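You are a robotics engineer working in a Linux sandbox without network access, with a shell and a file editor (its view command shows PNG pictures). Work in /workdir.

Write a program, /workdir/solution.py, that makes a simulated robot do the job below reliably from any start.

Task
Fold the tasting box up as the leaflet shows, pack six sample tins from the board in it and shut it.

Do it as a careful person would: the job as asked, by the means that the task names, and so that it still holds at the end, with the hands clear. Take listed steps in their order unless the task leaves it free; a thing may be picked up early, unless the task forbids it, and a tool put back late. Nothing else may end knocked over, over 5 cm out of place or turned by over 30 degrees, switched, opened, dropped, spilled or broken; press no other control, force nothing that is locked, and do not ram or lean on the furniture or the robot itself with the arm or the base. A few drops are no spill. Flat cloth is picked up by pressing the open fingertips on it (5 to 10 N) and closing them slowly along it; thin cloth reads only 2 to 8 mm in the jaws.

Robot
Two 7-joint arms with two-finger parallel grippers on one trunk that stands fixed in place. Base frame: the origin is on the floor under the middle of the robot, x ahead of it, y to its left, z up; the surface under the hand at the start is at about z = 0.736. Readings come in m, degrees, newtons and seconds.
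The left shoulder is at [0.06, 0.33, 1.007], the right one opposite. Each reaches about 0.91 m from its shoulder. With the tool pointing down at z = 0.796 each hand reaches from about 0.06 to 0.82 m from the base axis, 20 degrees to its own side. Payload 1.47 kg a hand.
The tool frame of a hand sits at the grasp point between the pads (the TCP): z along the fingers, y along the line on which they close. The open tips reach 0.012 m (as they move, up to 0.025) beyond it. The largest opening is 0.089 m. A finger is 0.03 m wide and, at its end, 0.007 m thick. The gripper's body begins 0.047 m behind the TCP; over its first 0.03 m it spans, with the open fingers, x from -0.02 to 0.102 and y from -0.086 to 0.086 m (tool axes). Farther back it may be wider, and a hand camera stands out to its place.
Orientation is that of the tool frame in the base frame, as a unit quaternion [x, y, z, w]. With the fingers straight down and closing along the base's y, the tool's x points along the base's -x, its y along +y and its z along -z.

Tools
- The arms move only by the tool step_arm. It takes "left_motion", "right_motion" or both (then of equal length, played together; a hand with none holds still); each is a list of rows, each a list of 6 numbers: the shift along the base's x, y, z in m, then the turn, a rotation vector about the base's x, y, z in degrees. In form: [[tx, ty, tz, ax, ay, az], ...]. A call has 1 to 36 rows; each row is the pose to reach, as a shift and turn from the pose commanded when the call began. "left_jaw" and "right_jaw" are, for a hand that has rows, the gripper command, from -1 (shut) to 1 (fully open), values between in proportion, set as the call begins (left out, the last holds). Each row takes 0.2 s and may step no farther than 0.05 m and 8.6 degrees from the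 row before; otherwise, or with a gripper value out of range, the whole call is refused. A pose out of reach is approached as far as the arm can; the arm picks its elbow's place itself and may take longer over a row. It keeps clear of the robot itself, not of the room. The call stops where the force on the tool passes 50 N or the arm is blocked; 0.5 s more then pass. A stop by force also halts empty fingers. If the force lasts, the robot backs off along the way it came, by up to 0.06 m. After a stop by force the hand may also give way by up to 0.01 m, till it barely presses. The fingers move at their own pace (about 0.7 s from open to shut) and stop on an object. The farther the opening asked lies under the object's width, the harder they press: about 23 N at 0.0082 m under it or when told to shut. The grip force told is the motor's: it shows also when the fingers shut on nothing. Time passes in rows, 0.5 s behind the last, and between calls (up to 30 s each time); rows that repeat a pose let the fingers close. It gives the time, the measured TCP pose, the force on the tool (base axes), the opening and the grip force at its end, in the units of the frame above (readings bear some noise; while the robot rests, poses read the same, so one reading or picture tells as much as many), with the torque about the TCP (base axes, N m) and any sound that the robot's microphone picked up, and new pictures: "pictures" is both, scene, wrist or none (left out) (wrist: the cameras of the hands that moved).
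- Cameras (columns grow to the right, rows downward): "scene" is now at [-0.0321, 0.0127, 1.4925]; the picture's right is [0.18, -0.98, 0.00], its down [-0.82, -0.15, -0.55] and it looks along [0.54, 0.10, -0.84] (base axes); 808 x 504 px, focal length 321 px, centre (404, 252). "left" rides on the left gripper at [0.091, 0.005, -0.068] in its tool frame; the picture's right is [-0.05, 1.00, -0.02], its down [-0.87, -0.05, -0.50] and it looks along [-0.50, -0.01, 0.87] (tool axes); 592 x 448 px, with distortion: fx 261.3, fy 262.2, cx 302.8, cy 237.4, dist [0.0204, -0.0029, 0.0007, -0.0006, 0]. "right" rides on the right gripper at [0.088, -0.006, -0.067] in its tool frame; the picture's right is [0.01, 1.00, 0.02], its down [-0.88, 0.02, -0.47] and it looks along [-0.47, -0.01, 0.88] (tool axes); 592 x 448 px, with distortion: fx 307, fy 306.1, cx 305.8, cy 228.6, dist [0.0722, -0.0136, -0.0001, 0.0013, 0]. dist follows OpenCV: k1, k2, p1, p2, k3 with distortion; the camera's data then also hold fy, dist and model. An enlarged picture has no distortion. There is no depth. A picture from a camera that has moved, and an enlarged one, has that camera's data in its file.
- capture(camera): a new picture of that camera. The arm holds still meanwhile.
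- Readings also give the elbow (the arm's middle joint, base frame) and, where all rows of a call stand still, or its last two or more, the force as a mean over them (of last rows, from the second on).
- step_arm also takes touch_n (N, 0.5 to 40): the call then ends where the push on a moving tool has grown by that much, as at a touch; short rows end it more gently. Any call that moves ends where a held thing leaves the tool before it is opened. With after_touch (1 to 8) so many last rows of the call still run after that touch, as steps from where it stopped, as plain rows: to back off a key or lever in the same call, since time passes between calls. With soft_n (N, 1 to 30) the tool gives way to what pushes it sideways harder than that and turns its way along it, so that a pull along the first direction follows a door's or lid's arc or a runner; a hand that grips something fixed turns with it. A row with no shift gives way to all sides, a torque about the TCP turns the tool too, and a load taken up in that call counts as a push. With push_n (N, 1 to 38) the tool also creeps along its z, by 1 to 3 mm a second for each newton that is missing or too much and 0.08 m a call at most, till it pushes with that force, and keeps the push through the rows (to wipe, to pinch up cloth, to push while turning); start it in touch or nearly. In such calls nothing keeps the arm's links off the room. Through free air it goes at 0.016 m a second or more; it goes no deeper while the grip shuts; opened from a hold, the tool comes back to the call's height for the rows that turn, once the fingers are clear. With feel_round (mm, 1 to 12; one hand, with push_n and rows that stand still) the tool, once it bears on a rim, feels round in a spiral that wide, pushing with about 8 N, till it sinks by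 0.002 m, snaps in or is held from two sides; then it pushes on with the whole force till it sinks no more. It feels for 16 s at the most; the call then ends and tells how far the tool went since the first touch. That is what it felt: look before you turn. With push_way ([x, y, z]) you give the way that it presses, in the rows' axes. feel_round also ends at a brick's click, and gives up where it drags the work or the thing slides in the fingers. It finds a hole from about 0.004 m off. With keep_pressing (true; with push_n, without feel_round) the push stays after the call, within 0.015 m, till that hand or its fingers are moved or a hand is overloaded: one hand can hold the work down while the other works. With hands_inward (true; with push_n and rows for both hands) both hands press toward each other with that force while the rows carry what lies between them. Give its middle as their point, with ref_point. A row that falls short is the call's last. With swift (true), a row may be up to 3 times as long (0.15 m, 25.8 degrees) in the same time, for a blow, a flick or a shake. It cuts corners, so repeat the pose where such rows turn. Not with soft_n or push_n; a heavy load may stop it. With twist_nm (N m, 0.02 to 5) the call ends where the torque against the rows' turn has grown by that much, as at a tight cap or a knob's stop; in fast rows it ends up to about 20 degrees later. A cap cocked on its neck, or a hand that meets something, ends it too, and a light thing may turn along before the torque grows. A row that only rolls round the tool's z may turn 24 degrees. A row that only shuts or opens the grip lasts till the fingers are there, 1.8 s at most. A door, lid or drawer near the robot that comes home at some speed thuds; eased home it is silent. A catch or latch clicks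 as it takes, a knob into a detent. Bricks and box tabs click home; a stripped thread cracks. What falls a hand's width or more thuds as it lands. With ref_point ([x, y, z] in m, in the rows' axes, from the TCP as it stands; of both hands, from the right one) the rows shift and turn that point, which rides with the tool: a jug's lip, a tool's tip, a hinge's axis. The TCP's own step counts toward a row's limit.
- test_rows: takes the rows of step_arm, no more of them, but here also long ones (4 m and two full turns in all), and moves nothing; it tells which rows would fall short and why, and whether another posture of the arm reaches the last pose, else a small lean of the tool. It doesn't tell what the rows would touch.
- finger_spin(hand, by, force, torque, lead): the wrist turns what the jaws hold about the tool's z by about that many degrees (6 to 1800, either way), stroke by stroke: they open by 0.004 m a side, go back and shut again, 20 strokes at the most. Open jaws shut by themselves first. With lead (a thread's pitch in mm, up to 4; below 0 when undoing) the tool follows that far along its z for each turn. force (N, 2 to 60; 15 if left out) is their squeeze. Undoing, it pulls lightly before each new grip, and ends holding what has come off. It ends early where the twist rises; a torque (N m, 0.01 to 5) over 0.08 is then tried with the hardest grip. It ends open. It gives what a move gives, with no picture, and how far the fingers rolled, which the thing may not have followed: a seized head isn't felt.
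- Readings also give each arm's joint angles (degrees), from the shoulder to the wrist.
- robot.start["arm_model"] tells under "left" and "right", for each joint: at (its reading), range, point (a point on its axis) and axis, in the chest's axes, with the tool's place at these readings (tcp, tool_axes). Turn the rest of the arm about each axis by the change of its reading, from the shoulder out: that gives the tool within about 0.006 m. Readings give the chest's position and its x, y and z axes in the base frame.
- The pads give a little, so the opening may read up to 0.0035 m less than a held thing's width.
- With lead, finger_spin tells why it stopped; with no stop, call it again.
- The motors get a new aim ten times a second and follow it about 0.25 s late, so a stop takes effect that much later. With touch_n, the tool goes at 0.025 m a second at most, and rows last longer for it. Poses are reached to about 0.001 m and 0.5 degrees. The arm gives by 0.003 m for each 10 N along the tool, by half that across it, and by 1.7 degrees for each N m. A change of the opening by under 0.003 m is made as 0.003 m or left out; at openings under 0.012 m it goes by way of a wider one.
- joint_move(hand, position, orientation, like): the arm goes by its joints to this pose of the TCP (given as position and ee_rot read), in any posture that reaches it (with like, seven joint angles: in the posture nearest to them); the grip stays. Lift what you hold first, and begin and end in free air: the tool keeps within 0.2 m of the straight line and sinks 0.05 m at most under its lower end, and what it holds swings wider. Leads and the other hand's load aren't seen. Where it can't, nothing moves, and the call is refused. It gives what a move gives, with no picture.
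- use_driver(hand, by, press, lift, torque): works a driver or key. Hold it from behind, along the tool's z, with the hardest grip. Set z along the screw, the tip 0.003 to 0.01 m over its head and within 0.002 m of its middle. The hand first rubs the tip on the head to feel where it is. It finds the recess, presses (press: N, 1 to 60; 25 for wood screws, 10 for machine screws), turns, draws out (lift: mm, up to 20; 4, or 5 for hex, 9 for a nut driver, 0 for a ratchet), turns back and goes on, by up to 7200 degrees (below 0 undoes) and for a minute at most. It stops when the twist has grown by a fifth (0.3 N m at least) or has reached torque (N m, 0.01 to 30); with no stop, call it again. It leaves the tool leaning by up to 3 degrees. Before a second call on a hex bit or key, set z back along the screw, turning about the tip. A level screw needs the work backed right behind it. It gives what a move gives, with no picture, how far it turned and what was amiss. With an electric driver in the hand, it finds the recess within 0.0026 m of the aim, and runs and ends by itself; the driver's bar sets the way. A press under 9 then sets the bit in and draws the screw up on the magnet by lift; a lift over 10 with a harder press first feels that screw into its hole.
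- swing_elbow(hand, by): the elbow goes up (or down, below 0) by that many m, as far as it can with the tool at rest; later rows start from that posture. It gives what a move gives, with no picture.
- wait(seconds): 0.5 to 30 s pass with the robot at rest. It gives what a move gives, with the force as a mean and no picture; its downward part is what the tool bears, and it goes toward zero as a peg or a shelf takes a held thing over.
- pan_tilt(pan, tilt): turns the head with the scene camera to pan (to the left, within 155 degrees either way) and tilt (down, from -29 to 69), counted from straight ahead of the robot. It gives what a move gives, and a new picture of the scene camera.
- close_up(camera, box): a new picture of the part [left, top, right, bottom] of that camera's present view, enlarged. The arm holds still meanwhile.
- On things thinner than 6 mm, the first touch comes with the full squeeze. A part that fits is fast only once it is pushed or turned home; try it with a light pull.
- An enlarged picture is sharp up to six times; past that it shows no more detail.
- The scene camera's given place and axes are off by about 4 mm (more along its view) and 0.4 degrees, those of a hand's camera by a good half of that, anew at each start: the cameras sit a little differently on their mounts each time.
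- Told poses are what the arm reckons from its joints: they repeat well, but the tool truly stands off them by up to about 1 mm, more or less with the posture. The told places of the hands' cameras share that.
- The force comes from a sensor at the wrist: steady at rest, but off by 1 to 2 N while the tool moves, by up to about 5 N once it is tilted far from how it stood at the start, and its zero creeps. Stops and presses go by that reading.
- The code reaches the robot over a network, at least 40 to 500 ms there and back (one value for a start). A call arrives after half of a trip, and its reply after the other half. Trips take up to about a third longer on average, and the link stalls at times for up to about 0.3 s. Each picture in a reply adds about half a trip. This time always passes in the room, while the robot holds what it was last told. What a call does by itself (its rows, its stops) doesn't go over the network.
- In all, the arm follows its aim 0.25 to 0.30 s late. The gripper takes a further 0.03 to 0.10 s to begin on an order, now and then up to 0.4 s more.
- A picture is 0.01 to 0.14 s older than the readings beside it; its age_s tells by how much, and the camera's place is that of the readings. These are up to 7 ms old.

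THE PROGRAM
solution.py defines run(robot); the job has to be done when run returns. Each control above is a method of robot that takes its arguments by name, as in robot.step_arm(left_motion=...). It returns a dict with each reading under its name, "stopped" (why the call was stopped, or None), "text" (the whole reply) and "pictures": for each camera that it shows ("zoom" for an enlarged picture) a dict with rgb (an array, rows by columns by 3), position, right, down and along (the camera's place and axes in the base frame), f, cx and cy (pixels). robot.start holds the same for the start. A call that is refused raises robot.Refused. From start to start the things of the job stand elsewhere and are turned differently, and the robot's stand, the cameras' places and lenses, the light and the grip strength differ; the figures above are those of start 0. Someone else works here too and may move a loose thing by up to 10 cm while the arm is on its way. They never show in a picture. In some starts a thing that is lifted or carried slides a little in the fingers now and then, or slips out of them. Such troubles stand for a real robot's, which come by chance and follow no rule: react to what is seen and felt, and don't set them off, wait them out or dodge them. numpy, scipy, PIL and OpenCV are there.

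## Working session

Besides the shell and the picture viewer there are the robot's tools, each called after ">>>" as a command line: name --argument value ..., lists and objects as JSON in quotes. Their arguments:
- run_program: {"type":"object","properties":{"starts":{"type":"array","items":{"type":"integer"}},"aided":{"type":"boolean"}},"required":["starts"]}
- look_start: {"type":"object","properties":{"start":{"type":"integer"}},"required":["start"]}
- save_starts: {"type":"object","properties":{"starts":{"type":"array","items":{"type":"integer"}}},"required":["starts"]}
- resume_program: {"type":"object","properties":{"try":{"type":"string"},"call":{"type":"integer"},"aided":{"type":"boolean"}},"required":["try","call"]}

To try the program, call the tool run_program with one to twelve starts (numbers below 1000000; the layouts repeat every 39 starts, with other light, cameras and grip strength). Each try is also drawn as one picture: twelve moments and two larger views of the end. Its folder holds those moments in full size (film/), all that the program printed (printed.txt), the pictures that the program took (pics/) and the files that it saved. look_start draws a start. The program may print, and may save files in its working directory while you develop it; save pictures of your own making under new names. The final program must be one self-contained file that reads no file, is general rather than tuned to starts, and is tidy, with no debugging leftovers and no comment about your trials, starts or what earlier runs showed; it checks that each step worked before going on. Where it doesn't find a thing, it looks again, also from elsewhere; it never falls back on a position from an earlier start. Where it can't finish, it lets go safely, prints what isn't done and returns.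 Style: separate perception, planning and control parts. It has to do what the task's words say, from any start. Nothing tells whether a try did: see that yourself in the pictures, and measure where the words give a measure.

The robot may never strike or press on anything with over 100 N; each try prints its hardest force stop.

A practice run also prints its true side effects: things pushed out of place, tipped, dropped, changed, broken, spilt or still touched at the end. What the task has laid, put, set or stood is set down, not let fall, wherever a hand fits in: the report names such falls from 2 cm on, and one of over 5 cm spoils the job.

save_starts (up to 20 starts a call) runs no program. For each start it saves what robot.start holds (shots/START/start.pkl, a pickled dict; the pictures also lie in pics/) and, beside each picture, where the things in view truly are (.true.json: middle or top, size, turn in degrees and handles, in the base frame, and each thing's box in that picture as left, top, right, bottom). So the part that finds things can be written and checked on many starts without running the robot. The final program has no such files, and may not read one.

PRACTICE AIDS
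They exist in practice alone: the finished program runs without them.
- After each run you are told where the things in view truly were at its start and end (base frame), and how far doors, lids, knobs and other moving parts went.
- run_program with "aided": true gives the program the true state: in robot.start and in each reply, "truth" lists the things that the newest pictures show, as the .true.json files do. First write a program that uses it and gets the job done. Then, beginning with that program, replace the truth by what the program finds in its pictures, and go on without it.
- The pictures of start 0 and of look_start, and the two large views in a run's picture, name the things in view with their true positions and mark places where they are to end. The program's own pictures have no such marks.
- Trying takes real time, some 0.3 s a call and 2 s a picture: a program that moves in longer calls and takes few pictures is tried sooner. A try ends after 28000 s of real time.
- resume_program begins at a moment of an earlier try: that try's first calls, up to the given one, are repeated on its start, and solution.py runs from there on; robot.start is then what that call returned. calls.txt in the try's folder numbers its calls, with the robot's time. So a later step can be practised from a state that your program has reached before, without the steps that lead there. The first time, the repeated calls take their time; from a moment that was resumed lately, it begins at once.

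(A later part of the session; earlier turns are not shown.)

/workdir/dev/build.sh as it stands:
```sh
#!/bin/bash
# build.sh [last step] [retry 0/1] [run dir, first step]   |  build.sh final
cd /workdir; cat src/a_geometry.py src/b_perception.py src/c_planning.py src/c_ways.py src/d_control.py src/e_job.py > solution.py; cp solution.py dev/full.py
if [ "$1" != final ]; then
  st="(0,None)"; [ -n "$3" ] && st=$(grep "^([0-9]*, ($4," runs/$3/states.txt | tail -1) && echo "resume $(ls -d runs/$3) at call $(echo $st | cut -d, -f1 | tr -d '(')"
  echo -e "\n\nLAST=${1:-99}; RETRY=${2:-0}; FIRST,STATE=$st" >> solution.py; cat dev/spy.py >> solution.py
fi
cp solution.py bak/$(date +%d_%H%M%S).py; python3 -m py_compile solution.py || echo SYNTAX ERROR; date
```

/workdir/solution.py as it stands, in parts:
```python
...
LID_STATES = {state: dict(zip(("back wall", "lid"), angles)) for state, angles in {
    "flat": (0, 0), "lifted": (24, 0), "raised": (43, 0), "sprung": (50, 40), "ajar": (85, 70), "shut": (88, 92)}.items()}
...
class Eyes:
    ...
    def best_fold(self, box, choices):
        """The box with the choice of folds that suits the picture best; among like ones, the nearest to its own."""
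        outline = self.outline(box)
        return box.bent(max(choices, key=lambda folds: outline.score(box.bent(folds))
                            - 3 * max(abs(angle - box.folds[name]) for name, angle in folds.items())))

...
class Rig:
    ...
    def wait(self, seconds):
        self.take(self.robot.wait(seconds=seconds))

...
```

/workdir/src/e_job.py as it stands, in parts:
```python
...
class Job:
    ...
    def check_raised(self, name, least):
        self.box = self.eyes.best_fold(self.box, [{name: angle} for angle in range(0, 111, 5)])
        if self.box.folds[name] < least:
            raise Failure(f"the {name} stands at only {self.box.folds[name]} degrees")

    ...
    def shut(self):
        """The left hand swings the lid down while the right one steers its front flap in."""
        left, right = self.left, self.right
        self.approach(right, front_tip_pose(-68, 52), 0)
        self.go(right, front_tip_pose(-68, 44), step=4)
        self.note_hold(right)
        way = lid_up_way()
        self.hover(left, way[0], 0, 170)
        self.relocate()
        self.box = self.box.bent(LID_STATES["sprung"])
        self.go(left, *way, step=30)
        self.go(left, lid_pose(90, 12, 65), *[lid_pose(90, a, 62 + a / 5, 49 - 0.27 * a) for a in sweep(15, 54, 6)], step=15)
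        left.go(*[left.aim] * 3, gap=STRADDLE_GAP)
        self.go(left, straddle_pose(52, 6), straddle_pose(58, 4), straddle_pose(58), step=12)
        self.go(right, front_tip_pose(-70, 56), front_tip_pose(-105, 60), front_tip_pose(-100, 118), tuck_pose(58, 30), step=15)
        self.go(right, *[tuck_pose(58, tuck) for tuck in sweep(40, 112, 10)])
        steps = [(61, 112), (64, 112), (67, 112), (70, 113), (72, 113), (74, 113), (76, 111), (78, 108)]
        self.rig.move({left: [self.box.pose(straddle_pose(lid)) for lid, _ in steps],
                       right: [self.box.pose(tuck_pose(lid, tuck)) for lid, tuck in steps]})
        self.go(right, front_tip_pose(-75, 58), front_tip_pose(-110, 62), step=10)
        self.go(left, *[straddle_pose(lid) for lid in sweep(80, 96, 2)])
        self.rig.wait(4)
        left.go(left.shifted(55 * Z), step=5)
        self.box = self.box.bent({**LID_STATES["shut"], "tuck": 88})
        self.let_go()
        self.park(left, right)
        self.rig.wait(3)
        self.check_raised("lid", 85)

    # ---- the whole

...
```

```bash
cd /workdir && sed -n '15,$p' runs/102_start178/log.txt | cut -c1-190
```

```text
419 805s ABORT steer 
419 805s SAY aborted at steer; trying again 
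420 809s   L[43.6 0.7 149.4] F[0.0 0.5 0.2] g70   lid=37
421 811s   L[43.6 1.1 191.2] F[0.1 0.5 0.4] g70   lid=34
422 812s   R[-64.8 0.1 189.4] F[-1.2 -0.5 -0.4] g0   fw=89 bw=66
423 814s   L[43.4 0.2 235.6] F[-0.3 0.7 0.3] g70   lid=27
424 816s   L[335.5 -72.5 279.3] F[-0.3 0.6 0.3] g0  
425 818s   R[-64.0 -0.3 233.0] F[-1.4 -0.2 -0.2] g0  
426 821s   R[-546.5 -244.4 279.4] F[-0.7 -0.1 0.1] g0  
428 821s   fit [414.0 199.3 81.6] q0.65 err[-1.0 -0.7 -1.4 0.6] floor 40/45 
429 821s   fit [408.3 191.0 59.8] q0.10 err[-6.7 -9.0 -1.4 -21.2] floor -1/-1 
430 821s   fit [402.0 193.4 66.7] q0.21 err[-13.0 -6.6 -1.4 -14.3] floor 30/27 
431 821s   fit [413.8 199.2 80.7] q0.98 err[-1.2 -0.8 -1.4 -0.3] floor 49/26 
432 828s   R[-64.2 0.6 168.5] F[-1.2 -0.7 -0.1] g0  
433 828s   fit [414.3 199.3 81.1] q0.99 err[-0.7 -0.7 -1.4 0.1] floor 49/27 
434 832s   R[-65.4 -0.5 56.0] F[-1.3 -0.4 -0.2] g0   Rbe=86 Lbe=87
435 833s   R[-63.6 -0.3 53.6] F[-3.2 1.3 8.4] g0   fw=90
436 835s   L[261.8 0.5 232.6] F[-0.1 0.8 0.4] g0  
437 835s   fit [414.3 199.6 81.1] q0.99 err[-0.7 -0.4 -1.4 0.1] floor 49/26 
438 841s   L[58.1 0.5 154.4] F[0.3 0.7 0.2] g0   lid=34
439 845s   L[11.0 0.5 93.9] F[0.0 0.0 1.7] g0   lid=53 bw=90
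440 846s   L[15.0 0.7 97.9] F[0.1 0.1 0.9] g70   lid=51
441 849s   L[44.5 0.6 61.4] F[1.3 0.0 1.2] g70   lid=56 Rbe=90 Lbe=90
442 852s   R[-65.7 -0.2 123.8] F[-1.1 -0.4 -0.3] g0  
443 855s   R[-51.6 -0.8 83.5] F[-3.2 -1.0 1.2] g0   tuck=105 lid=62 fw=89 bw=90
444 857s   L[41.5 0.2 48.1] F[2.2 0.7 5.5] g70 R[-57.4 -1.0 53.7] F[0.2 -0.3 6.3] g0   lid=75
445 859s   L[40.6 0.6 46.3] F[0.2 0.0 3.3] g70 R[-107.4 -0.8 66.2] F[-0.8 -0.5 -0.4] g0   tuck=98 lid=77 bw=90
445 859s ABORT press 
446 862s   L[40.7 0.8 100.2] F[-0.1 0.6 0.3] g70   tuck=71 lid=57 bw=78
447 865s   L[40.5 1.0 148.3] F[-0.1 -0.0 0.3] g70   lid=46
448 866s   L[40.8 1.3 189.3] F[-0.3 0.6 0.9] g70   lid=44
449 868s   R[-108.2 -1.0 187.7] F[-1.3 -0.3 -0.5] g0   bw=54
450 869s   L[40.6 1.2 234.2] F[-0.3 0.2 0.3] g70   lid=42
451 872s   L[336.6 -74.5 278.7] F[-0.4 0.2 0.5] g0  
452 873s   R[-108.0 -0.4 233.3] F[-1.0 -0.5 -0.3] g0  
453 876s   R[-547.0 -242.9 279.6] F[-0.6 -0.2 0.1] g0  
454 880s    
455 880s   angle {'lid': 0} 
455 880s SAY the lid stands at only 0 degrees; trying again 
457 880s   fit [412.9 197.8 81.7] q0.92 err[-1.1 0.8 -1.4 0.7] floor 60/31 
458 885s   R[-65.9 -0.9 160.7] F[-0.7 -0.9 0.1] g30   Lfe=90
459 885s   fit [413.4 197.1 81.4] q1.00 err[-0.6 0.1 -1.4 0.4] floor 52/40 
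460 890s   R[-66.8 0.2 15.1] F[-0.7 -0.2 0.4] g30   Rbe=87 Lbe=87
461 891s   R[-66.6 0.2 15.2] F[-0.6 -0.1 0.7] g10   in=88
462 892s   R[-74.5 -26.2 15.2] F[-0.8 0.5 1.6] g10  
463 894s   R[-74.7 -26.4 15.2] F[-0.7 -0.1 0.1] g29   top=91
464 900s   R[-74.8 -25.9 139.8] F[-0.6 -0.3 0.0] g30  
465 901s   R[-75.2 -25.7 179.6] F[-0.4 0.1 -0.4] g29  
466 902s   R[-74.5 -25.5 225.7] F[-0.6 -0.2 0.0] g29  
467 905s   R[-546.5 -241.8 279.2] F[0.1 -0.1 0.2] g0  
469 905s   fit [434.5 185.1 84.7] q0.99 err[-0.5 0.1 -1.4 -0.3] floor 51/40 
470 909s   R[-66.3 1.0 159.0] F[-0.5 0.7 -0.5] g30  
471 909s   fit [434.7 185.0 84.8] q1.00 err[-0.3 0.0 -1.4 -0.2] floor 51/41 
472 913s   R[-66.9 -0.6 16.5] F[-0.6 -0.2 0.1] g30  
473 915s   R[-66.2 -1.1 16.2] F[-0.8 0.0 0.1] g10   in=89
474 916s   R[-43.2 31.3 16.0] F[-0.7 0.0 -0.1] g10  
475 918s   R[-43.2 31.2 16.1] F[-0.6 -0.1 0.0] g29   top=90
476 923s   R[-43.1 31.8 141.5] F[-0.7 0.0 0.0] g30  
477 924s   R[-43.5 31.7 180.8] F[-0.5 0.3 0.1] g30  
478 926s   R[-43.7 31.9 225.3] F[-0.3 -0.0 0.1] g30  
479 929s   R[-550.4 -186.7 278.3] F[-0.1 0.2 0.3] g0  
481 929s   fit [409.5 210.4 80.1] q1.00 err[-0.5 0.4 -1.4 0.1] floor 51/40 
482 933s   R[-64.5 -0.3 168.0] F[-1.5 -0.5 -0.2] g0  
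483 933s   fit [409.6 210.3 80.2] q0.99 err[-0.4 0.3 -1.4 0.2] floor 50/40 
484 936s   R[-62.3 0.3 56.2] F[-1.3 -0.3 -0.3] g0  
485 937s   R[-61.5 0.2 54.0] F[-3.7 2.0 9.6] g0   fw=90
486 939s   L[261.1 1.3 232.8] F[0.0 0.5 0.1] g0  
487 939s   fit [409.6 210.3 80.2] q0.99 err[-0.4 -0.7 -1.4 0.2] floor 50/40 
488 945s   L[57.0 0.2 154.4] F[-0.3 0.2 0.2] g0   lid=46
489 948s   L[11.4 0.4 93.5] F[0.4 -0.1 0.6] g0   lid=63 bw=84
490 950s   L[13.7 0.5 98.9] F[-0.1 0.3 0.4] g70   lid=61 bw=82
491 952s   L[44.5 -0.2 62.5] F[1.1 0.2 2.8] g71   lid=58 Rbe=90 Lbe=90 bw=90
492 955s   R[-63.4 0.6 124.5] F[-1.4 -0.5 -0.4] g0   Rw=91
493 958s   R[-50.5 0.6 84.2] F[-4.9 0.5 1.3] g0   tuck=111 lid=66 fw=89 bw=88
494 961s   L[42.2 -0.9 49.9] F[3.0 0.1 9.8] g71 R[-58.2 -0.1 53.6] F[-4.0 -0.3 6.9] g0   tuck=108 lid=76 bw=89
495 963s   L[41.0 -0.6 48.1] F[1.3 -0.9 4.1] g71 R[-105.4 0.9 66.6] F[-1.2 -0.6 -0.3] g0   tuck=98 lid=77 bw=90
496 966s   L[39.4 0.2 35.7] F[-0.0 3.7 13.2] g73   tuck=88 lid=93
497 971s   L[39.5 -0.0 35.7] F[-0.2 3.1 13.0] g73 R[-105.4 1.0 66.7] F[-1.2 -0.6 -0.4] g0  
498 972s   L[38.4 0.4 47.0] F[-0.2 1.3 2.9] g72 > stopped in row 4 (left hand): the held thing left the tool; the commanded pose is now the measured one  bw=87
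499 974s   L[39.0 0.2 85.3] F[-0.2 0.4 0.3] g70  
500 978s   L[39.0 0.6 148.4] F[-0.2 0.1 0.1] g70  
501 979s   L[38.8 0.5 188.4] F[-0.2 0.4 0.3] g70   Lw=91
502 981s   R[-105.6 0.6 188.3] F[-1.1 -0.5 -0.4] g0  
503 982s   L[39.0 1.0 233.5] F[-0.1 0.1 0.2] g70  
504 984s   L[328.1 -74.9 278.8] F[-0.5 0.3 0.6] g0  
505 985s   L[326.8 -75.8 278.4] F[-0.2 0.1 0.4] g0 R[-105.3 0.9 234.1] F[-1.3 -0.2 -0.5] g0  
506 988s   R[-555.1 -258.7 278.8] F[-1.0 -0.2 -0.1] g0  
507 992s    
508 992s   angle {'lid': 90} 
508 992s SAY done 
508 992s END 
508 992s SAY tuck=87 Rw=91 lid=92 Lw=91 top=91 fw=89 in=88 Rs=90 Ls=90 Rbe=89 Lbe=89 bw=87 Lfe=90 
```

```bash
cd /workdir && python3 - <<'E'
def sub(p,old,new):
    s=open(p).read(); assert s.count(old)==1,(p,old); open(p,'w').write(s.replace(old,new))
sub('src/e_job.py','''        self.rig.wait(3)
        self.check_raised("lid", 85)
''','''        self.rig.wait(3)
        self.box = self.eyes.best_fold(self.box, LID_STATES.values())
        self.check_raised("lid", 85)
''')
E
dev/build.sh final; grep -c "Spy\|truth\|pickle" solution.py; head -30 solution.py
```

```text
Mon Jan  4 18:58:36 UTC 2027
0
"""Fold the tasting box, pack six sample tins in it and shut it.

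Lengths are in mm and angles in degrees. The box frame has its origin on the table under the
middle of the box's floor, U toward the lid, V to the left of U and Z up.
"""
import re
from collections import namedtuple
from contextlib import suppress
from itertools import product

import cv2
import numpy as np
from scipy import ndimage, optimize
from scipy.spatial.transform import Rotation

# ======================================================================================
# Geometry
# ======================================================================================

U, V, Z = np.eye(3)
Pose = namedtuple("Pose", "p R")


class Failure(Exception):
    """A step of the job did not work."""


def sin(angle):
    return np.sin(np.radians(angle))
```

>>> run_program --starts '[201,202,203,204,205,206,207,208,209,210,211,212]'

```text
start 201: the program ran to its end; ended at 812 s after 443 calls; force stops 0; side effects: none; picture: runs/103_start201/film.png
truly, at the start (base frame, m): tasting box middle [0.576, 0.102, 0.736], turned 7.0 degrees; sample tin middle [0.648, -0.167, 0.754], turned -63.0 degrees; tasting box inside top [0.575, 0.104, 0.737], turned 7.0 degrees; sample tin middle [0.578, -0.153, 0.754], turned -27.0 degrees; sample tin middle [0.613, -0.233, 0.754], turned 52.0 degrees; sample tin middle [0.547, -0.2, 0.754], turned 114.0 degrees; sample tin middle [0.478, -0.098, 0.754], turned 118.0 degrees; sample tin middle [0.458, -0.165, 0.754], turned -96.0 degrees; board middle [0.551, -0.182, 0.739], turned -116.0 degrees; tasting box left side middle [0.466, 0.088, 0.736], turned to 0.0 degrees (shut 90.0, open 0.0); tasting box left back ear middle [0.454, 0.18, 0.736], turned to 0.0 degrees (shut 90.0, open 0.0); tasting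 box left front ear middle [0.478, -0.006, 0.736], turned to -0.0 degrees (shut 90.0, open 0.0); tasting box inner wall middle [0.594, -0.045, 0.736], turned to 0.0 degrees (shut 90.0, open 0.0); tasting box back wall middle [0.564, 0.194, 0.736], turned to -0.0 degrees (shut 90.0, open 0.0); tasting box wall top middle [0.591, -0.018, 0.736], turned to -0.0 degrees (shut 90.0, open 0.0); tasting box front wall middle [0.588, 0.009, 0.736], turned to -0.0 degrees (shut 90.0, open 0.0)
truly, at the end (base frame, m): tasting box middle [0.524, 0.079, 0.736], turned -4.0 degrees; sample tin middle [0.578, 0.105, 0.747], turned 129.0 degrees; tasting box inside top [0.525, 0.081, 0.737], turned -4.0 degrees; sample tin middle [0.474, 0.11, 0.747], turned -106.0 degrees; sample tin middle [0.573, 0.05, 0.747], turned -94.0 degrees; sample tin middle [0.47, 0.059, 0.747], turned 115.0 degrees; sample tin middle [0.522, 0.053, 0.747], turned 53.0 degrees; burr spring middle [0.571, -0.482, 0.74], turned -137.0 degrees; napkin middle [0.611, 0.641, 0.753], its own corners [[0.611, 0.638, 0.735], [0.645, 0.554, 0.749], [0.676, 0.612, 0.735], [0.543, 0.761, 0.765]], 25% lying open; copper hopper middle [0.692, -0.511, 0.751], turned -150.0 degrees; ring burr middle [0.583, -0.548, 0.743], turned -106.0 degrees; board middle [0.551, -0.182, 0.739], turned -116.0 degrees; cone burr middle [0.642, -0.591, 0.749], turned -62.0 degrees
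truly, parts that move: tasting box left side turns from 90 (shut) to 0 (open) degrees: 0 at the start, 0 to 159.5 on the way, 89.9 at the end; tasting box left back ear turns from 90 (shut) to 0 (open) degrees: 0 at the start, -74 to 90 on the way, 89.4 at the end; tasting box left front ear turns from 90 (shut) to 0 (open) degrees: -0 at the start, -74 to 93.9 on the way, 89.6 at the end; tasting box inner wall turns from 90 (shut) to 0 (open) degrees: 0 at the start, 0 to 109.7 on the way, 88.2 at the end; tasting box back wall turns from 90 (shut) to 0 (open) degrees: -0 at the start, -0.1 to 90.5 on the way, 87.3 at the end; tasting box wall top turns from 90 (shut) to 0 (open) degrees: -0 at the start, -0.2 to 96.5 on the way, 90.9 at the end; tasting box front wall turns from 90 (shut) to 0 (open) degrees: -0 at the start, -0 to 90.7 on the way, 89.4 at the end; tasting box lid flap turns from 90 (shut) to 0 (open) degrees: 0 at the start, 0 to 139.7 on the way, 87.6 at the end
The box is folded, packed and shut.

start 202: the program ran to its end; ended at 638 s after 399 calls; force stops 0; side effects: none; picture: runs/103_start202/film.png
truly, at the start (base frame, m): tasting box middle [0.524, 0.192, 0.734], turned -10.0 degrees; sample tin middle [0.61, -0.104, 0.753], turned -148.0 degrees; tasting box inside top [0.525, 0.194, 0.736], turned -10.0 degrees; sample tin middle [0.663, -0.102, 0.753], turned 0.0 degrees; sample tin middle [0.525, -0.162, 0.753], turned -3.0 degrees; sample tin middle [0.698, -0.185, 0.753], turned -9.0 degrees; sample tin middle [0.524, -0.218, 0.753], turned 156.0 degrees; sample tin middle [0.608, -0.203, 0.753], turned -172.0 degrees; tasting box left front ear middle [0.398, 0.119, 0.734], turned to -0.0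 degrees (shut 90.0, open 0.0); tasting box left side middle [0.416, 0.212, 0.734], turned to 0.0 degrees (shut 90.0, open 0.0); tasting box front wall middle [0.507, 0.1, 0.734], turned to -0.0 degrees (shut 90.0, open 0.0); tasting box wall top middle [0.502, 0.073, 0.734], turned to -0.0 degrees (shut 90.0, open 0.0); tasting box inner wall middle [0.498, 0.047, 0.734], turned to 0.0 degrees (shut 90.0, open 0.0); tasting box left back ear middle [0.433, 0.303, 0.734], turned to 0.0 degrees (shut 90.0, open 0.0); tasting box back wall middle [0.541, 0.284, 0.734], turned to -0.0 degrees (shut 90.0, open 0.0); tasting box right front ear middle [0.616, 0.079, 0.734], turned to -0.0 degrees (shut 90.0, open 0.0)
truly, at the end (base frame, m): tasting box middle [0.486, 0.13, 0.734], turned -4.0 degrees; sample tin middle [0.54, 0.155, 0.747], turned -29.0 degrees; tasting box inside top [0.486, 0.132, 0.736], turned -4.0 degrees; sample tin middle [0.435, 0.162, 0.747], turned -147.0 degrees; sample tin middle [0.487, 0.159, 0.747], turned 18.0 degrees; sample tin middle [0.535, 0.102, 0.747], turned -7.0 degrees; sample tin middle [0.431, 0.109, 0.747], turned -171.0 degrees; burr spring middle [0.686, -0.406, 0.739], turned -114.0 degrees; napkin middle [0.446, 0.667, 0.752], its own corners [[0.446, 0.665, 0.734], [0.505, 0.596, 0.748], [0.516, 0.661, 0.734], [0.343, 0.76, 0.764]], 25% lying open; ring burr middle [0.687, -0.501, 0.742], turned -118.0 degrees; board middle [0.615, -0.15, 0.738], turned -72.0 degrees; cone burr middle [0.823, -0.468, 0.746], turned -73.0 degrees; tasting box back wall middle [0.491, 0.2, 0.759], turned to 87.3 degrees (shut 90.0, open 0.0); tasting box right back ear middle [0.55, 0.192, 0.759], turned to 89.4 degrees (shut 90.0,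 open 0.0); copper hopper middle [0.894, -0.42, 0.752], turned -76.0 degrees; tasting box left back ear middle [0.431, 0.2, 0.759], turned to 89.4 degrees (shut 90.0, open 0.0)
truly, parts that move: tasting box left front ear turns from 90 (shut) to 0 (open) degrees: -0 at the start, -74.9 to 97.1 on the way, 89.6 at the end; tasting box left side turns from 90 (shut) to 0 (open) degrees: 0 at the start, 0 to 159.9 on the way, 89.6 at the end; tasting box front wall turns from 90 (shut) to 0 (open) degrees: -0 at the start, -0 to 90.8 on the way, 89.4 at the end; tasting box wall top turns from 90 (shut) to 0 (open) degrees: -0 at the start, -0 to 98.3 on the way, 90.4 at the end; tasting box inner wall turns from 90 (shut) to 0 (open) degrees: 0 at the start, 0 to 109 on the way, 88.8 at the end; tasting box left back ear turns from 90 (shut) to 0 (open) degrees: 0 at the start, -74.9 to 90 on the way, 89.4 at the end; tasting box back wall turns from 90 (shut) to 0 (open) degrees: -0 at the start, -0.1 to 90.5 on the way, 87.3 at the end; tasting box right front ear turns from 90 (shut) to 0 (open) degrees: -0 at the start, -73.9 to 97.9 on the way, 89.6 at the end
The box is folded, packed and shut.

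start 203: the program ran to its end; ended at 821 s after 476 calls; force stops 0; side effects: none; picture: runs/103_start203/film.png
truly, at the start (base frame, m): tasting box middle [0.48, -0.009, 0.75], turned 9.0 degrees; sample tin middle [0.322, -0.336, 0.769], turned 135.0 degrees; tasting box inside top [0.48, -0.007, 0.751], turned 9.0 degrees; sample tin middle [0.472, -0.382, 0.769], turned 75.0 degrees; sample tin middle [0.479, -0.255, 0.769], turned 154.0 degrees; sample tin middle [0.32, -0.264, 0.769], turned -92.0 degrees; sample tin middle [0.413, -0.25, 0.769], turned -128.0 degrees; sample tin middle [0.379, -0.347, 0.769], turned -43.0 degrees; tasting box front wall middle [0.494, -0.101, 0.75], turned to -0.0 degrees (shut 90.0, open 0.0); tasting box left side middle [0.371, -0.025, 0.75], turned to 0.0 degrees (shut 90.0, open 0.0); tasting box wall top middle [0.498, -0.128, 0.75], turned to -0.0 degrees (shut 90.0, open 0.0); tasting box left front ear middle [0.385, -0.119, 0.75], turned to -0.0 degrees (shut 90.0, open 0.0); tasting box back wall middle [0.466, 0.084, 0.75], turned to -0.0 degrees (shut 90.0, open 0.0); tasting box inner wall middle [0.502, -0.154, 0.75], turned to 0.0 degrees (shut 90.0, open 0.0); tasting box right side middle [0.59, 0.008, 0.75], turned to 0.0 degrees (shut 90.0, open 0.0); tasting box left back ear middle [0.357, 0.067, 0.75], turned to 0.0 degrees (shut 90.0, open 0.0)
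truly, at the end (base frame, m): tasting box middle [0.477, -0.013, 0.75], turned 8.0 degrees; sample tin middle [0.524, 0.022, 0.763], turned -106.0 degrees; tasting box inside top [0.476, -0.011, 0.751], turned 8.0 degrees; sample tin middle [0.423, 0.008, 0.763], turned -79.0 degrees; sample tin middle [0.472, 0.016, 0.763], turned 167.0 degrees; sample tin middle [0.531, -0.031, 0.763], turned 139.0 degrees; sample tin middle [0.431, -0.047, 0.763], turned -121.0 degrees; sample tin middle [0.481, -0.039, 0.763], turned 89.0 degrees; napkin middle [0.501, 0.525, 0.767], its own corners [[0.5, 0.523, 0.749], [0.534, 0.438, 0.764], [0.565, 0.496, 0.749], [0.434, 0.646, 0.779]], 25% lying open; board middle [0.401, -0.305, 0.753], turned -100.0 degrees; tasting box wall top middle [0.486, -0.078, 0.798], turned to 91.5 degrees (shut 90.0, open 0.0); tasting box front wall middle [0.487, -0.081, 0.774], turned to 89.4 degrees (shut 90.0, open 0.0); tasting box right front ear middle [0.543, -0.07, 0.774], turned to 89.6 degrees (shut 90.0, open 0.0); tasting box inner wall middle [0.486, -0.074, 0.774], turned to 87.6 degrees (shut 90.0, open 0.0); tasting box lid flap middle [0.485, -0.07, 0.779], turned to 87.3 degrees (shut 90.0, open 0.0); box leaflet middle [0.817, -0.115, 0.881], turned -106.0 degrees
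truly, parts that move: tasting box front wall turns from 90 (shut) to 0 (open) degrees: -0 at the start, -0 to 90.5 on the way, 89.4 at the end; tasting box left side turns from 90 (shut) to 0 (open) degrees: 0 at the start, 0 to 159.6 on the way, 89.9 at the end; tasting box wall top turns from 90 (shut) to 0 (open) degrees: -0 at the start, -0 to 98.2 on the way, 91.5 at the end; tasting box left front ear turns from 90 (shut) to 0 (open) degrees: -0 at the start, -74.4 to 91.8 on the way, 89.6 at the end; tasting box back wall turns from 90 (shut) to 0 (open) degrees: -0 at the start, -0 to 90.5 on the way, 87.3 at the end; tasting box inner wall turns from 90 (shut) to 0 (open) degrees: 0 at the start, 0 to 108.7 on the way, 87.6 at the end; tasting box right side turns from 90 (shut) to 0 (open) degrees: 0 at the start, 0 to 159.7 on the way, 89.3 at the end; tasting box left back ear turns from 90 (shut) to 0 (open) degrees: 0 at the start, -74.3 to 90 on the way, 89.4 at the end
a tin slipped out of the fingers; looking for it
The box is folded, packed and shut.

start 204: the program ran to its end; ended at 744 s after 441 calls; force stops 0; side effects: none; picture: runs/103_start204/film.png
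truly, at the start (base frame, m): tasting box middle [0.517, 0.327, 0.733], turned -7.0 degrees; sample tin middle [0.549, 0.047, 0.753], turned 26.0 degrees; tasting box inside top [0.517, 0.328, 0.735], turned -7.0 degrees; sample tin middle [0.389, 0.023, 0.753], turned -173.0 degrees; sample tin middle [0.478, 0.022, 0.753], turned -175.0 degrees; sample tin middle [0.396, -0.061, 0.753], turned 10.0 degrees; sample tin middle [0.493, -0.044, 0.753], turned -140.0 degrees; sample tin middle [0.566, -0.055, 0.753], turned -145.0 degrees; tasting box left side middle [0.407, 0.341, 0.733], turned to 0.0 degrees (shut 90.0, open 0.0); tasting box left front ear middle [0.395, 0.246, 0.733], turned to -0.0 degrees (shut 90.0, open 0.0); tasting box left back ear middle [0.419, 0.433, 0.733], turned to 0.0 degrees (shut 90.0, open 0.0); tasting box front wall middle [0.505, 0.234, 0.733], turned to -0.0 degrees (shut 90.0, open 0.0); board middle [0.478, -0.02, 0.737], turned -77.0 degrees; tasting box wall top middle [0.501, 0.207, 0.733], turned to -0.0 degrees (shut 90.0, open 0.0); tasting box back wall middle [0.529, 0.419, 0.733], turned to -0.0 degrees (shut 90.0, open 0.0); tasting box inner wall middle [0.498, 0.18, 0.733], turned to 0.0 degrees (shut 90.0, open 0.0)
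truly, at the end (base frame, m): tasting box middle [0.42, 0.187, 0.733], turned -9.0 degrees; sample tin middle [0.475, 0.207, 0.746], turned -9.0 degrees; tasting box inside top [0.42, 0.189, 0.735], turned -9.0 degrees; sample tin middle [0.374, 0.224, 0.746], turned -179.0 degrees; sample tin middle [0.424, 0.216, 0.746], turned -177.0 degrees; sample tin middle [0.466, 0.157, 0.746], turned -150.0 degrees; sample tin middle [0.364, 0.173, 0.746], turned -144.0 degrees; sample tin middle [0.416, 0.164, 0.746], turned 7.0 degrees; cone burr middle [0.579, -0.39, 0.746], turned -78.0 degrees; ring burr middle [0.533, -0.443, 0.741], turned -57.0 degrees; burr spring middle [0.577, -0.288, 0.738], turned -37.0 degrees; copper hopper middle [0.735, -0.403, 0.75], turned -37.0 degrees; tasting box right back ear middle [0.489, 0.243, 0.758], turned to 89.4 degrees (shut 90.0, open 0.0); tasting box back wall middle [0.431, 0.257, 0.758], turned to 87.3 degrees (shut 90.0, open 0.0); napkin middle [0.425, 0.8, 0.751], its own corners [[0.425, 0.797, 0.733], [0.474, 0.72, 0.747], [0.494, 0.784, 0.733], [0.337, 0.906, 0.763]], 25% lying open; tasting box left back ear middle [0.371, 0.262, 0.758], turned to 89.4 degrees (shut 90.0, open 0.0)
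truly, parts that move: tasting box left side turns from 90 (shut) to 0 (open) degrees: 0 at the start, 0 to 159.9 on the way, 89.7 at the end; tasting box left front ear turns from 90 (shut) to 0 (open) degrees: -0 at the start, -74.9 to 94.3 on the way, 89.6 at the end; tasting box left back ear turns from 90 (shut) to 0 (open) degrees: 0 at the start, -74.9 to 90 on the way, 89.4 at the end; tasting box front wall turns from 90 (shut) to 0 (open) degrees: -0 at the start, -0 to 90.7 on the way, 89.4 at the end; tasting box wall top turns from 90 (shut) to 0 (open) degrees: -0 at the start, -0.1 to 98.1 on the way, 92 at the end; tasting box back wall turns from 90 (shut) to 0 (open) degrees: -0 at the start, -0.1 to 90.5 on the way, 87.3 at the end; tasting box inner wall turns from 90 (shut) to 0 (open) degrees: 0 at the start, 0 to 108.6 on the way, 87.2 at the end; tasting box lid turns from 90 (shut) to 0 (open) degrees: 0 at the start, -0.4 to 92.5 on the way, 92.4 at the end
The box is folded, packed and shut.

start 205: the program ran to its end; ended at 773 s after 424 calls; force stops 0; side effects: none; picture: runs/103_start205/film.png
truly, at the start (base frame, m): tasting box middle [0.497, 0.179, 0.734], turned -108.0 degrees; sample tin middle [0.463, -0.13, 0.754], turned 47.0 degrees; tasting box inside top [0.499, 0.179, 0.736], turned -108.0 degrees; sample tin middle [0.628, -0.164, 0.754], turned -14.0 degrees; sample tin middle [0.617, -0.083, 0.754], turned -22.0 degrees; sample tin middle [0.531, -0.125, 0.754], turned -87.0 degrees; sample tin middle [0.578, -0.17, 0.754], turned 75.0 degrees; sample tin middle [0.496, -0.196, 0.754], turned 78.0 degrees; tasting box left back ear middle [0.62, 0.255, 0.734], turned to 0.0 degrees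 (shut 90.0, open 0.0); tasting box left side middle [0.532, 0.284, 0.734], turned to 0.0 degrees (shut 90.0, open 0.0); tasting box back wall middle [0.585, 0.15, 0.734], turned to -0.0 degrees (shut 90.0, open 0.0); board middle [0.56, -0.157, 0.738], turned -72.0 degrees; tasting box left lid wing middle [0.703, 0.216, 0.734], turned to 0.0 degrees (shut 90.0, open 0.0); tasting box lid middle [0.669, 0.122, 0.734], turned to -0.0 degrees (shut 90.0, open 0.0); tasting box left front ear middle [0.442, 0.314, 0.734], turned to -0.0 degrees (shut 90.0, open 0.0); burr spring middle [0.679, -0.436, 0.739], turned -55.0 degrees
truly, at the end (base frame, m): tasting box middle [0.48, 0.141, 0.734], turned -14.0 degrees; sample tin middle [0.535, 0.158, 0.746], turned -30.0 degrees; tasting box inside top [0.48, 0.142, 0.736], turned -14.0 degrees; sample tin middle [0.436, 0.183, 0.746], turned -95.0 degrees; sample tin middle [0.488, 0.17, 0.746], turned -62.0 degrees; sample tin middle [0.525, 0.107, 0.746], turned 38.0 degrees; sample tin middle [0.425, 0.129, 0.746], turned 66.0 degrees; sample tin middle [0.474, 0.117, 0.746], turned 72.0 degrees; burr spring middle [0.679, -0.436, 0.739], turned -55.0 degrees; ring burr middle [0.671, -0.518, 0.742], turned -117.0 degrees; napkin middle [0.386, 0.648, 0.752], its own corners [[0.386, 0.646, 0.733], [0.447, 0.578, 0.748], [0.457, 0.643, 0.733], [0.281, 0.738, 0.763]], 25% lying open; cone burr middle [0.769, -0.465, 0.746], turned -73.0 degrees; board middle [0.56, -0.157, 0.738], turned -72.0 degrees; copper hopper middle [0.863, -0.407, 0.752], turned -104.0 degrees; tasting box back wall middle [0.496, 0.209, 0.758], turned to 87.3 degrees (shut 90.0, open 0.0); tasting box left back ear middle [0.437, 0.219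, 0.758], turned to 89.4 degrees (shut 90.0, open 0.0)
truly, parts that move: tasting box left back ear turns from 90 (shut) to 0 (open) degrees: 0 at the start, -74.5 to 90 on the way, 89.4 at the end; tasting box left side turns from 90 (shut) to 0 (open) degrees: 0 at the start, 0 to 159.7 on the way, 89.6 at the end; tasting box back wall turns from 90 (shut) to 0 (open) degrees: -0 at the start, -0.1 to 90.5 on the way, 87.3 at the end; tasting box left lid wing turns from 90 (shut) to 0 (open) degrees: 0 at the start, -0.5 to 159 on the way, 91.4 at the end; tasting box lid turns from 90 (shut) to 0 (open) degrees: -0 at the start, -0.5 to 92.5 on the way, 92.2 at the end; tasting box left front ear turns from 90 (shut) to 0 (open) degrees: -0 at the start, -74.6 to 97.6 on the way, 89.6 at the end; tasting box front wall turns from 90 (shut) to 0 (open) degrees: -0 at the start, -0 to 90.9 on the way, 89.4 at the end; tasting box right side turns from 90 (shut) to 0 (open) degrees: 0 at the start, 0 to 159.9 on the way, 89.5 at the end
The box is folded, packed and shut.

start 206: the program ran to its end; ended at 690 s after 429 calls; force stops 0; side effects: none; picture: runs/103_start206/film.png
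truly, at the start (base frame, m): tasting box middle [0.619, 0.048, 0.744], turned 26.0 degrees; sample tin middle [0.663, -0.264, 0.763], turned 117.0 degrees; tasting box inside top [0.618, 0.049, 0.745], turned 26.0 degrees; sample tin middle [0.58, -0.236, 0.763], turned -81.0 degrees; sample tin middle [0.659, -0.194, 0.763], turned -30.0 degrees; sample tin middle [0.483, -0.27, 0.763], turned 139.0 degrees; sample tin middle [0.476, -0.168, 0.763], turned -44.0 degrees; sample tin middle [0.546, -0.175, 0.763], turned 62.0 degrees; tasting box left back ear middle [0.479, 0.082, 0.744], turned to 0.0 degrees (shut 90.0, open 0.0); tasting box left lid wing middle [0.448, 0.169, 0.744], turned to 0.0 degrees (shut 90.0, open 0.0); tasting box back wall middle [0.578, 0.132, 0.744], turned to -0.0 degrees (shut 90.0, open 0.0); tasting box left side middle [0.52, -0.001, 0.744], turned to 0.0 degrees (shut 90.0, open 0.0); tasting box lid middle [0.539, 0.21, 0.744], turned to 0.0 degrees (shut 90.0, open 0.0); tasting box lid flap middle [0.502, 0.285, 0.744], turned to 0.0 degrees (shut 90.0, open 0.0); board middle [0.576, -0.221, 0.748], turned -88.0 degrees; tasting box left front ear middle [0.562, -0.086, 0.744], turned to -0.0 degrees (shut 90.0, open 0.0)
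truly, at the end (base frame, m): tasting box middle [0.568, 0.027, 0.744], turned 6.0 degrees; sample tin middle [0.618, 0.06, 0.756], turned -32.0 degrees; tasting box inside top [0.568, 0.029, 0.745], turned 6.0 degrees; sample tin middle [0.515, 0.049, 0.756], turned 73.0 degrees; sample tin middle [0.567, 0.057, 0.756], turned -19.0 degrees; sample tin middle [0.622, 0.008, 0.756], turned -69.0 degrees; sample tin middle [0.52, -0.002, 0.756], turned 150.0 degrees; sample tin middle [0.572, 0.003, 0.756], turned 128.0 degrees; napkin middle [0.633, 0.566, 0.762], its own corners [[0.633, 0.564, 0.743], [0.665, 0.479, 0.758], [0.697, 0.537, 0.743], [0.567, 0.687, 0.773]], 25% lying open; board middle [0.576, -0.221, 0.748], turned -87.0 degrees; burr spring middle [0.496, -0.582, 0.749], turned -119.0 degrees; ring burr middle [0.473, -0.657, 0.751], turned -67.0 degrees; cone burr middle [0.596, -0.687, 0.756], turned -84.0 degrees; tasting box wall top middle [0.575, -0.038, 0.792], turned to 90.2 degrees (shut 90.0, open 0.0); copper hopper middle [0.697, -0.682, 0.762], turned -149.0 degrees; tasting box front wall middle [0.576, -0.042, 0.768], turned to 89.4 degrees (shut 90.0, open 0.0)
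truly, parts that move: tasting box left back ear turns from 90 (shut) to 0 (open) degrees: 0 at the start, -73.5 to 90 on the way, 89.4 at the end; tasting box left lid wing turns from 90 (shut) to 0 (open) degrees: 0 at the start, 0 to 158.2 on the way, 90.8 at the end; tasting box back wall turns from 90 (shut) to 0 (open) degrees: -0 at the start, -0.1 to 90.5 on the way, 87.3 at the end; tasting box left side turns from 90 (shut) to 0 (open) degrees: 0 at the start, 0 to 159.2 on the way, 89.5 at the end; tasting box lid turns from 90 (shut) to 0 (open) degrees: 0 at the start, -0.4 to 92.5 on the way, 92.2 at the end; tasting box lid flap turns from 90 (shut) to 0 (open) degrees: 0 at the start, 0 to 138.7 on the way, 87.4 at the end; tasting box left front ear turns from 90 (shut) to 0 (open) degrees: -0 at the start, -73.5 to 92.7 on the way, 89.6 at the end; tasting box right lid wing turns from 90 (shut) to 0 (open) degrees: 0 at the start, 0 to 157.9 on the way, 90.2 at the end
The box is folded, packed and shut.

start 207: the program ran to its end; ended at 709 s after 427 calls; force stops 1, the hardest at 50 N; side effects: none; picture: runs/103_start207/film.png
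truly, at the start (base frame, m): tasting box middle [0.536, 0.142, 0.744], turned 18.0 degrees; sample tin middle [0.498, -0.084, 0.762], turned -177.0 degrees; tasting box inside top [0.535, 0.144, 0.745], turned 18.0 degrees; sample tin middle [0.559, -0.081, 0.762], turned 153.0 degrees; sample tin middle [0.511, -0.171, 0.762], turned 170.0 degrees; sample tin middle [0.595, -0.128, 0.762], turned -71.0 degrees; sample tin middle [0.443, -0.167, 0.762], turned 57.0 degrees; sample tin middle [0.419, -0.079, 0.762], turned 17.0 degrees; tasting box left side middle [0.43, 0.108, 0.744], turned to -0.0 degrees (shut 90.0, open 0.0); tasting box left back ear middle [0.402, 0.196, 0.744], turned to 0.0 degrees (shut 90.0, open 0.0); tasting box back wall middle [0.507, 0.231, 0.744], turned to 0.0 degrees (shut 90.0, open 0.0); tasting box left front ear middle [0.459, 0.018, 0.744], turned to -0.0 degrees (shut 90.0, open 0.0); tasting box left lid wing middle [0.384, 0.287, 0.744], turned to 0.0 degrees (shut 90.0, open 0.0); tasting box front wall middle [0.564, 0.053, 0.744], turned to -0.0 degrees (shut 90.0, open 0.0); tasting box lid middle [0.48, 0.314, 0.744], turned to -0.0 degrees (shut 90.0, open 0.0); tasting box wall top middle [0.572, 0.027, 0.744], turned to 0.0 degrees (shut 90.0, open 0.0)
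truly, at the end (base frame, m): tasting box middle [0.478, 0.132, 0.744], turned -4.0 degrees; sample tin middle [0.53, 0.159, 0.756], turned 134.0 degrees; tasting box inside top [0.478, 0.134, 0.745], turned -4.0 degrees; sample tin middle [0.427, 0.166, 0.756], turned -175.0 degrees; sample tin middle [0.481, 0.163, 0.756], turned 19.0 degrees; sample tin middle [0.527, 0.107, 0.756], turned -70.0 degrees; sample tin middle [0.424, 0.112, 0.756], turned 172.0 degrees; burr spring middle [0.506, -0.389, 0.748], turned -66.0 degrees; ring burr middle [0.493, -0.484, 0.751], turned -130.0 degrees; cone burr middle [0.598, -0.517, 0.757], turned -58.0 degrees; napkin middle [0.444, 0.702, 0.761], its own corners [[0.444, 0.7, 0.743], [0.491, 0.621, 0.758], [0.513, 0.684, 0.743], [0.358, 0.811, 0.773]], 25% lying open; copper hopper middle [0.767, -0.446, 0.761], turned -59.0 degrees; board middle [0.508, -0.115, 0.747], turned -90.0 degrees; tasting box back wall middle [0.482, 0.202, 0.768], turned to 87.3 degrees (shut 90.0, open 0.0); tasting box right back ear middle [0.541, 0.194, 0.768], turned to 89.4 degrees (shut 90.0, open 0.0); tasting box left back ear middle [0.422, 0.202, 0.768], turned to 89.4 degrees (shut 90.0, open 0.0)
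truly, parts that move: tasting box left side turns from 90 (shut) to 0 (open) degrees: -0 at the start, -0 to 159.8 on the way, 90 at the end; tasting box left back ear turns from 90 (shut) to 0 (open) degrees: 0 at the start, -74.6 to 90 on the way, 89.4 at the end; tasting box back wall turns from 90 (shut) to 0 (open) degrees: 0 at the start, -0.1 to 90.5 on the way, 87.3 at the end; tasting box left front ear turns from 90 (shut) to 0 (open) degrees: -0 at the start, -74.7 to 93.5 on the way, 89.6 at the end; tasting box left lid wing turns from 90 (shut) to 0 (open) degrees: 0 at the start, 0 to 158.7 on the way, 90.8 at the end; tasting box front wall turns from 90 (shut) to 0 (open) degrees: -0 at the start, -0 to 90.6 on the way, 89.4 at the end; tasting box lid turns from 90 (shut) to 0 (open) degrees: -0 at the start, -0.2 to 92.5 on the way, 92.3 at the end; tasting box wall top turns from 90 (shut) to 0 (open) degrees: 0 at the start, -0.1 to 98.1 on the way, 90.8 at the end
the blank did not slide; trying again
The box is folded, packed and shut.

start 208: the program ran to its end; ended at 726 s after 423 calls; force stops 0; side effects: none; picture: runs/103_start208/film.png
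truly, at the start (base frame, m): tasting box middle [0.436, 0.176, 0.751], turned -83.0 degrees; sample tin middle [0.509, -0.175, 0.77], turned -141.0 degrees; tasting box inside top [0.438, 0.176, 0.752], turned -83.0 degrees; sample tin middle [0.432, -0.082, 0.77], turned -55.0 degrees; sample tin middle [0.381, -0.142, 0.77], turned -37.0 degrees; sample tin middle [0.522, -0.061, 0.77], turned -97.0 degrees; sample tin middle [0.383, -0.072, 0.77], turned -166.0 degrees; sample tin middle [0.435, -0.175, 0.77], turned -123.0 degrees; tasting box front wall middle [0.344, 0.165, 0.751], turned to -0.0 degrees (shut 90.0, open 0.0); tasting box left side middle [0.424, 0.286, 0.751], turned to 0.0 degrees (shut 90.0, open 0.0); tasting box back wall middle [0.529, 0.187, 0.751], turned to -0.0 degrees (shut 90.0, open 0.0); tasting box wall top middle [0.317, 0.162, 0.751], turned to -0.0 degrees (shut 90.0, open 0.0); tasting box right side middle [0.449, 0.066, 0.751], turned to 0.0 degrees (shut 90.0, open 0.0); tasting box left front ear middle [0.329, 0.275, 0.751], turned to -0.0 degrees (shut 90.0, open 0.0); tasting box inner wall middle [0.29, 0.159, 0.751], turned to -0.0 degrees (shut 90.0, open 0.0); tasting box left back ear middle [0.516, 0.296, 0.751], turned to 0.0 degrees (shut 90.0, open 0.0)
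truly, at the end (base frame, m): tasting box middle [0.484, 0.131, 0.751], turned -4.0 degrees; sample tin middle [0.538, 0.156, 0.763], turned -96.0 degrees; tasting box inside top [0.485, 0.133, 0.752], turned -4.0 degrees; burr spring middle [0.508, -0.444, 0.755], turned -66.0 degrees; cone burr middle [0.618, -0.522, 0.764], turned -95.0 degrees; napkin middle [0.422, 0.669, 0.768], its own corners [[0.422, 0.667, 0.75], [0.471, 0.589, 0.765], [0.491, 0.653, 0.75], [0.335, 0.776, 0.78]], 25% lying open; ring burr middle [0.54, -0.57, 0.759], turned -72.0 degrees; copper hopper middle [0.701, -0.564, 0.768], turned -28.0 degrees; board middle [0.448, -0.117, 0.754], turned -88.0 degrees; tasting box back wall middle [0.49, 0.201, 0.775], turned to 87.3 degrees (shut 90.0, open 0.0); tasting box right back ear middle [0.549, 0.192, 0.775], turned to 89.4 degrees (shut 90.0, open 0.0); tasting box left back ear middle [0.43, 0.201, 0.775], turned to 89.4 degrees (shut 90.0, open 0.0)
truly, parts that move: tasting box front wall turns from 90 (shut) to 0 (open) degrees: -0 at the start, -0 to 90.7 on the way, 89.4 at the end; tasting box left side turns from 90 (shut) to 0 (open) degrees: 0 at the start, 0 to 159.5 on the way, 89.6 at the end; tasting box back wall turns from 90 (shut) to 0 (open) degrees: -0 at the start, -0.1 to 90.5 on the way, 87.3 at the end; tasting box wall top turns from 90 (shut) to 0 (open) degrees: -0 at the start, -0.1 to 97.8 on the way, 91.5 at the end; tasting box right side turns from 90 (shut) to 0 (open) degrees: 0 at the start, 0 to 160.1 on the way, 89.4 at the end; tasting box left front ear turns from 90 (shut) to 0 (open) degrees: -0 at the start, -73.9 to 93.7 on the way, 89.6 at the end; tasting box inner wall turns from 90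 (shut) to 0 (open) degrees: -0 at the start, -0 to 109.2 on the way, 87.7 at the end; tasting box left back ear turns from 90 (shut) to 0 (open) degrees: 0 at the start, -73.9 to 90 on the way, 89.4 at the end
The box is folded, packed and shut.

start 209: the program ran to its end; ended at 731 s after 436 calls; force stops 0; side effects: none; picture: runs/103_start209/film.png
truly, at the start (base frame, m): tasting box middle [0.518, 0.314, 0.738], turned -84.0 degrees; sample tin middle [0.651, -0.004, 0.757], turned -154.0 degrees; tasting box inside top [0.52, 0.314, 0.74], turned -84.0 degrees; sample tin middle [0.489, -0.025, 0.757], turned -74.0 degrees; sample tin middle [0.555, -0.004, 0.757], turned -29.0 degrees; sample tin middle [0.616, 0.084, 0.757], turned 39.0 degrees; sample tin middle [0.603, -0.044, 0.757], turned -8.0 degrees; sample tin middle [0.576, -0.099, 0.757], turned 0.0 degrees; board middle [0.59, -0.015, 0.742], turned -48.0 degrees; tasting box inner wall middle [0.371, 0.299, 0.738], turned to 0.0 degrees (shut 90.0, open 0.0); tasting box wall top middle [0.398, 0.302, 0.738], turned to -0.0 degrees (shut 90.0, open 0.0); tasting box front wall middle [0.425, 0.304, 0.738], turned to -0.0 degrees (shut 90.0, open 0.0); tasting box right front ear middle [0.435, 0.194, 0.738], turned to -0.0 degrees (shut 90.0, open 0.0); tasting box right side middle [0.529, 0.204, 0.738], turned to 0.0 degrees (shut 90.0, open 0.0); tasting box left front ear middle [0.413, 0.414, 0.738], turned to -0.0 degrees (shut 90.0, open 0.0); tasting box left side middle [0.507, 0.424, 0.738], turned to 0.0 degrees (shut 90.0, open 0.0)
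truly, at the end (base frame, m): tasting box middle [0.475, 0.16, 0.738], turned -4.0 degrees; tasting box inside top [0.476, 0.162, 0.74], turned -4.0 degrees; sample tin middle [0.427, 0.193, 0.751], turned -49.0 degrees; sample tin middle [0.478, 0.19, 0.751], turned 156.0 degrees; sample tin middle [0.524, 0.132, 0.751], turned -73.0 degrees; burr spring middle [0.673, -0.264, 0.743], turned -112.0 degrees; ring burr middle [0.768, -0.388, 0.745], turned -113.0 degrees; cone burr middle [0.818, -0.322, 0.75], turned -98.0 degrees; tasting box back wall middle [0.481, 0.23, 0.763], turned to 87.4 degrees (shut 90.0, open 0.0); tasting box right back ear middle [0.54, 0.222, 0.763], turned to 89.4 degrees (shut 90.0, open 0.0); tasting box left back ear middle [0.421, 0.231, 0.762], turned to 89.4 degrees (shut 90.0, open 0.0); napkin middle [0.405, 0.803, 0.756], its own corners [[0.406, 0.801, 0.737], [0.467, 0.733, 0.752], [0.476, 0.799, 0.737], [0.3, 0.892, 0.768]], 25% lying open; tasting box lid middle [0.476, 0.168, 0.786], turned to 93.1 degrees (shut 90.0, open 0.0)
truly, parts that move: tasting box inner wall turns from 90 (shut) to 0 (open) degrees: 0 at the start, 0 to 108.9 on the way, 86.4 at the end; tasting box wall top turns from 90 (shut) to 0 (open) degrees: -0 at the start, -0.1 to 98.2 on the way, 92.8 at the end; tasting box front wall turns from 90 (shut) to 0 (open) degrees: -0 at the start, -0 to 90.7 on the way, 89.4 at the end; tasting box right front ear turns from 90 (shut) to 0 (open) degrees: -0 at the start, -75.2 to 94.1 on the way, 89.6 at the end; tasting box right side turns from 90 (shut) to 0 (open) degrees: 0 at the start, 0 to 159.9 on the way, 89.6 at the end; tasting box left front ear turns from 90 (shut) to 0 (open) degrees: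 -0 at the start, -74.1 to 90.9 on the way, 89.6 at the end; tasting box left side turns from 90 (shut) to 0 (open) degrees: 0 at the start, 0 to 159.5 on the way, 89.9 at the end; tasting box left back ear turns from 90 (shut) to 0 (open) degrees: 0 at the start, -74.1 to 90 on the way, 89.4 at the end
The box is folded, packed and shut.

start 210: the program ran to its end; ended at 675 s after 413 calls; force stops 0; side effects: none; picture: runs/103_start210/film.png
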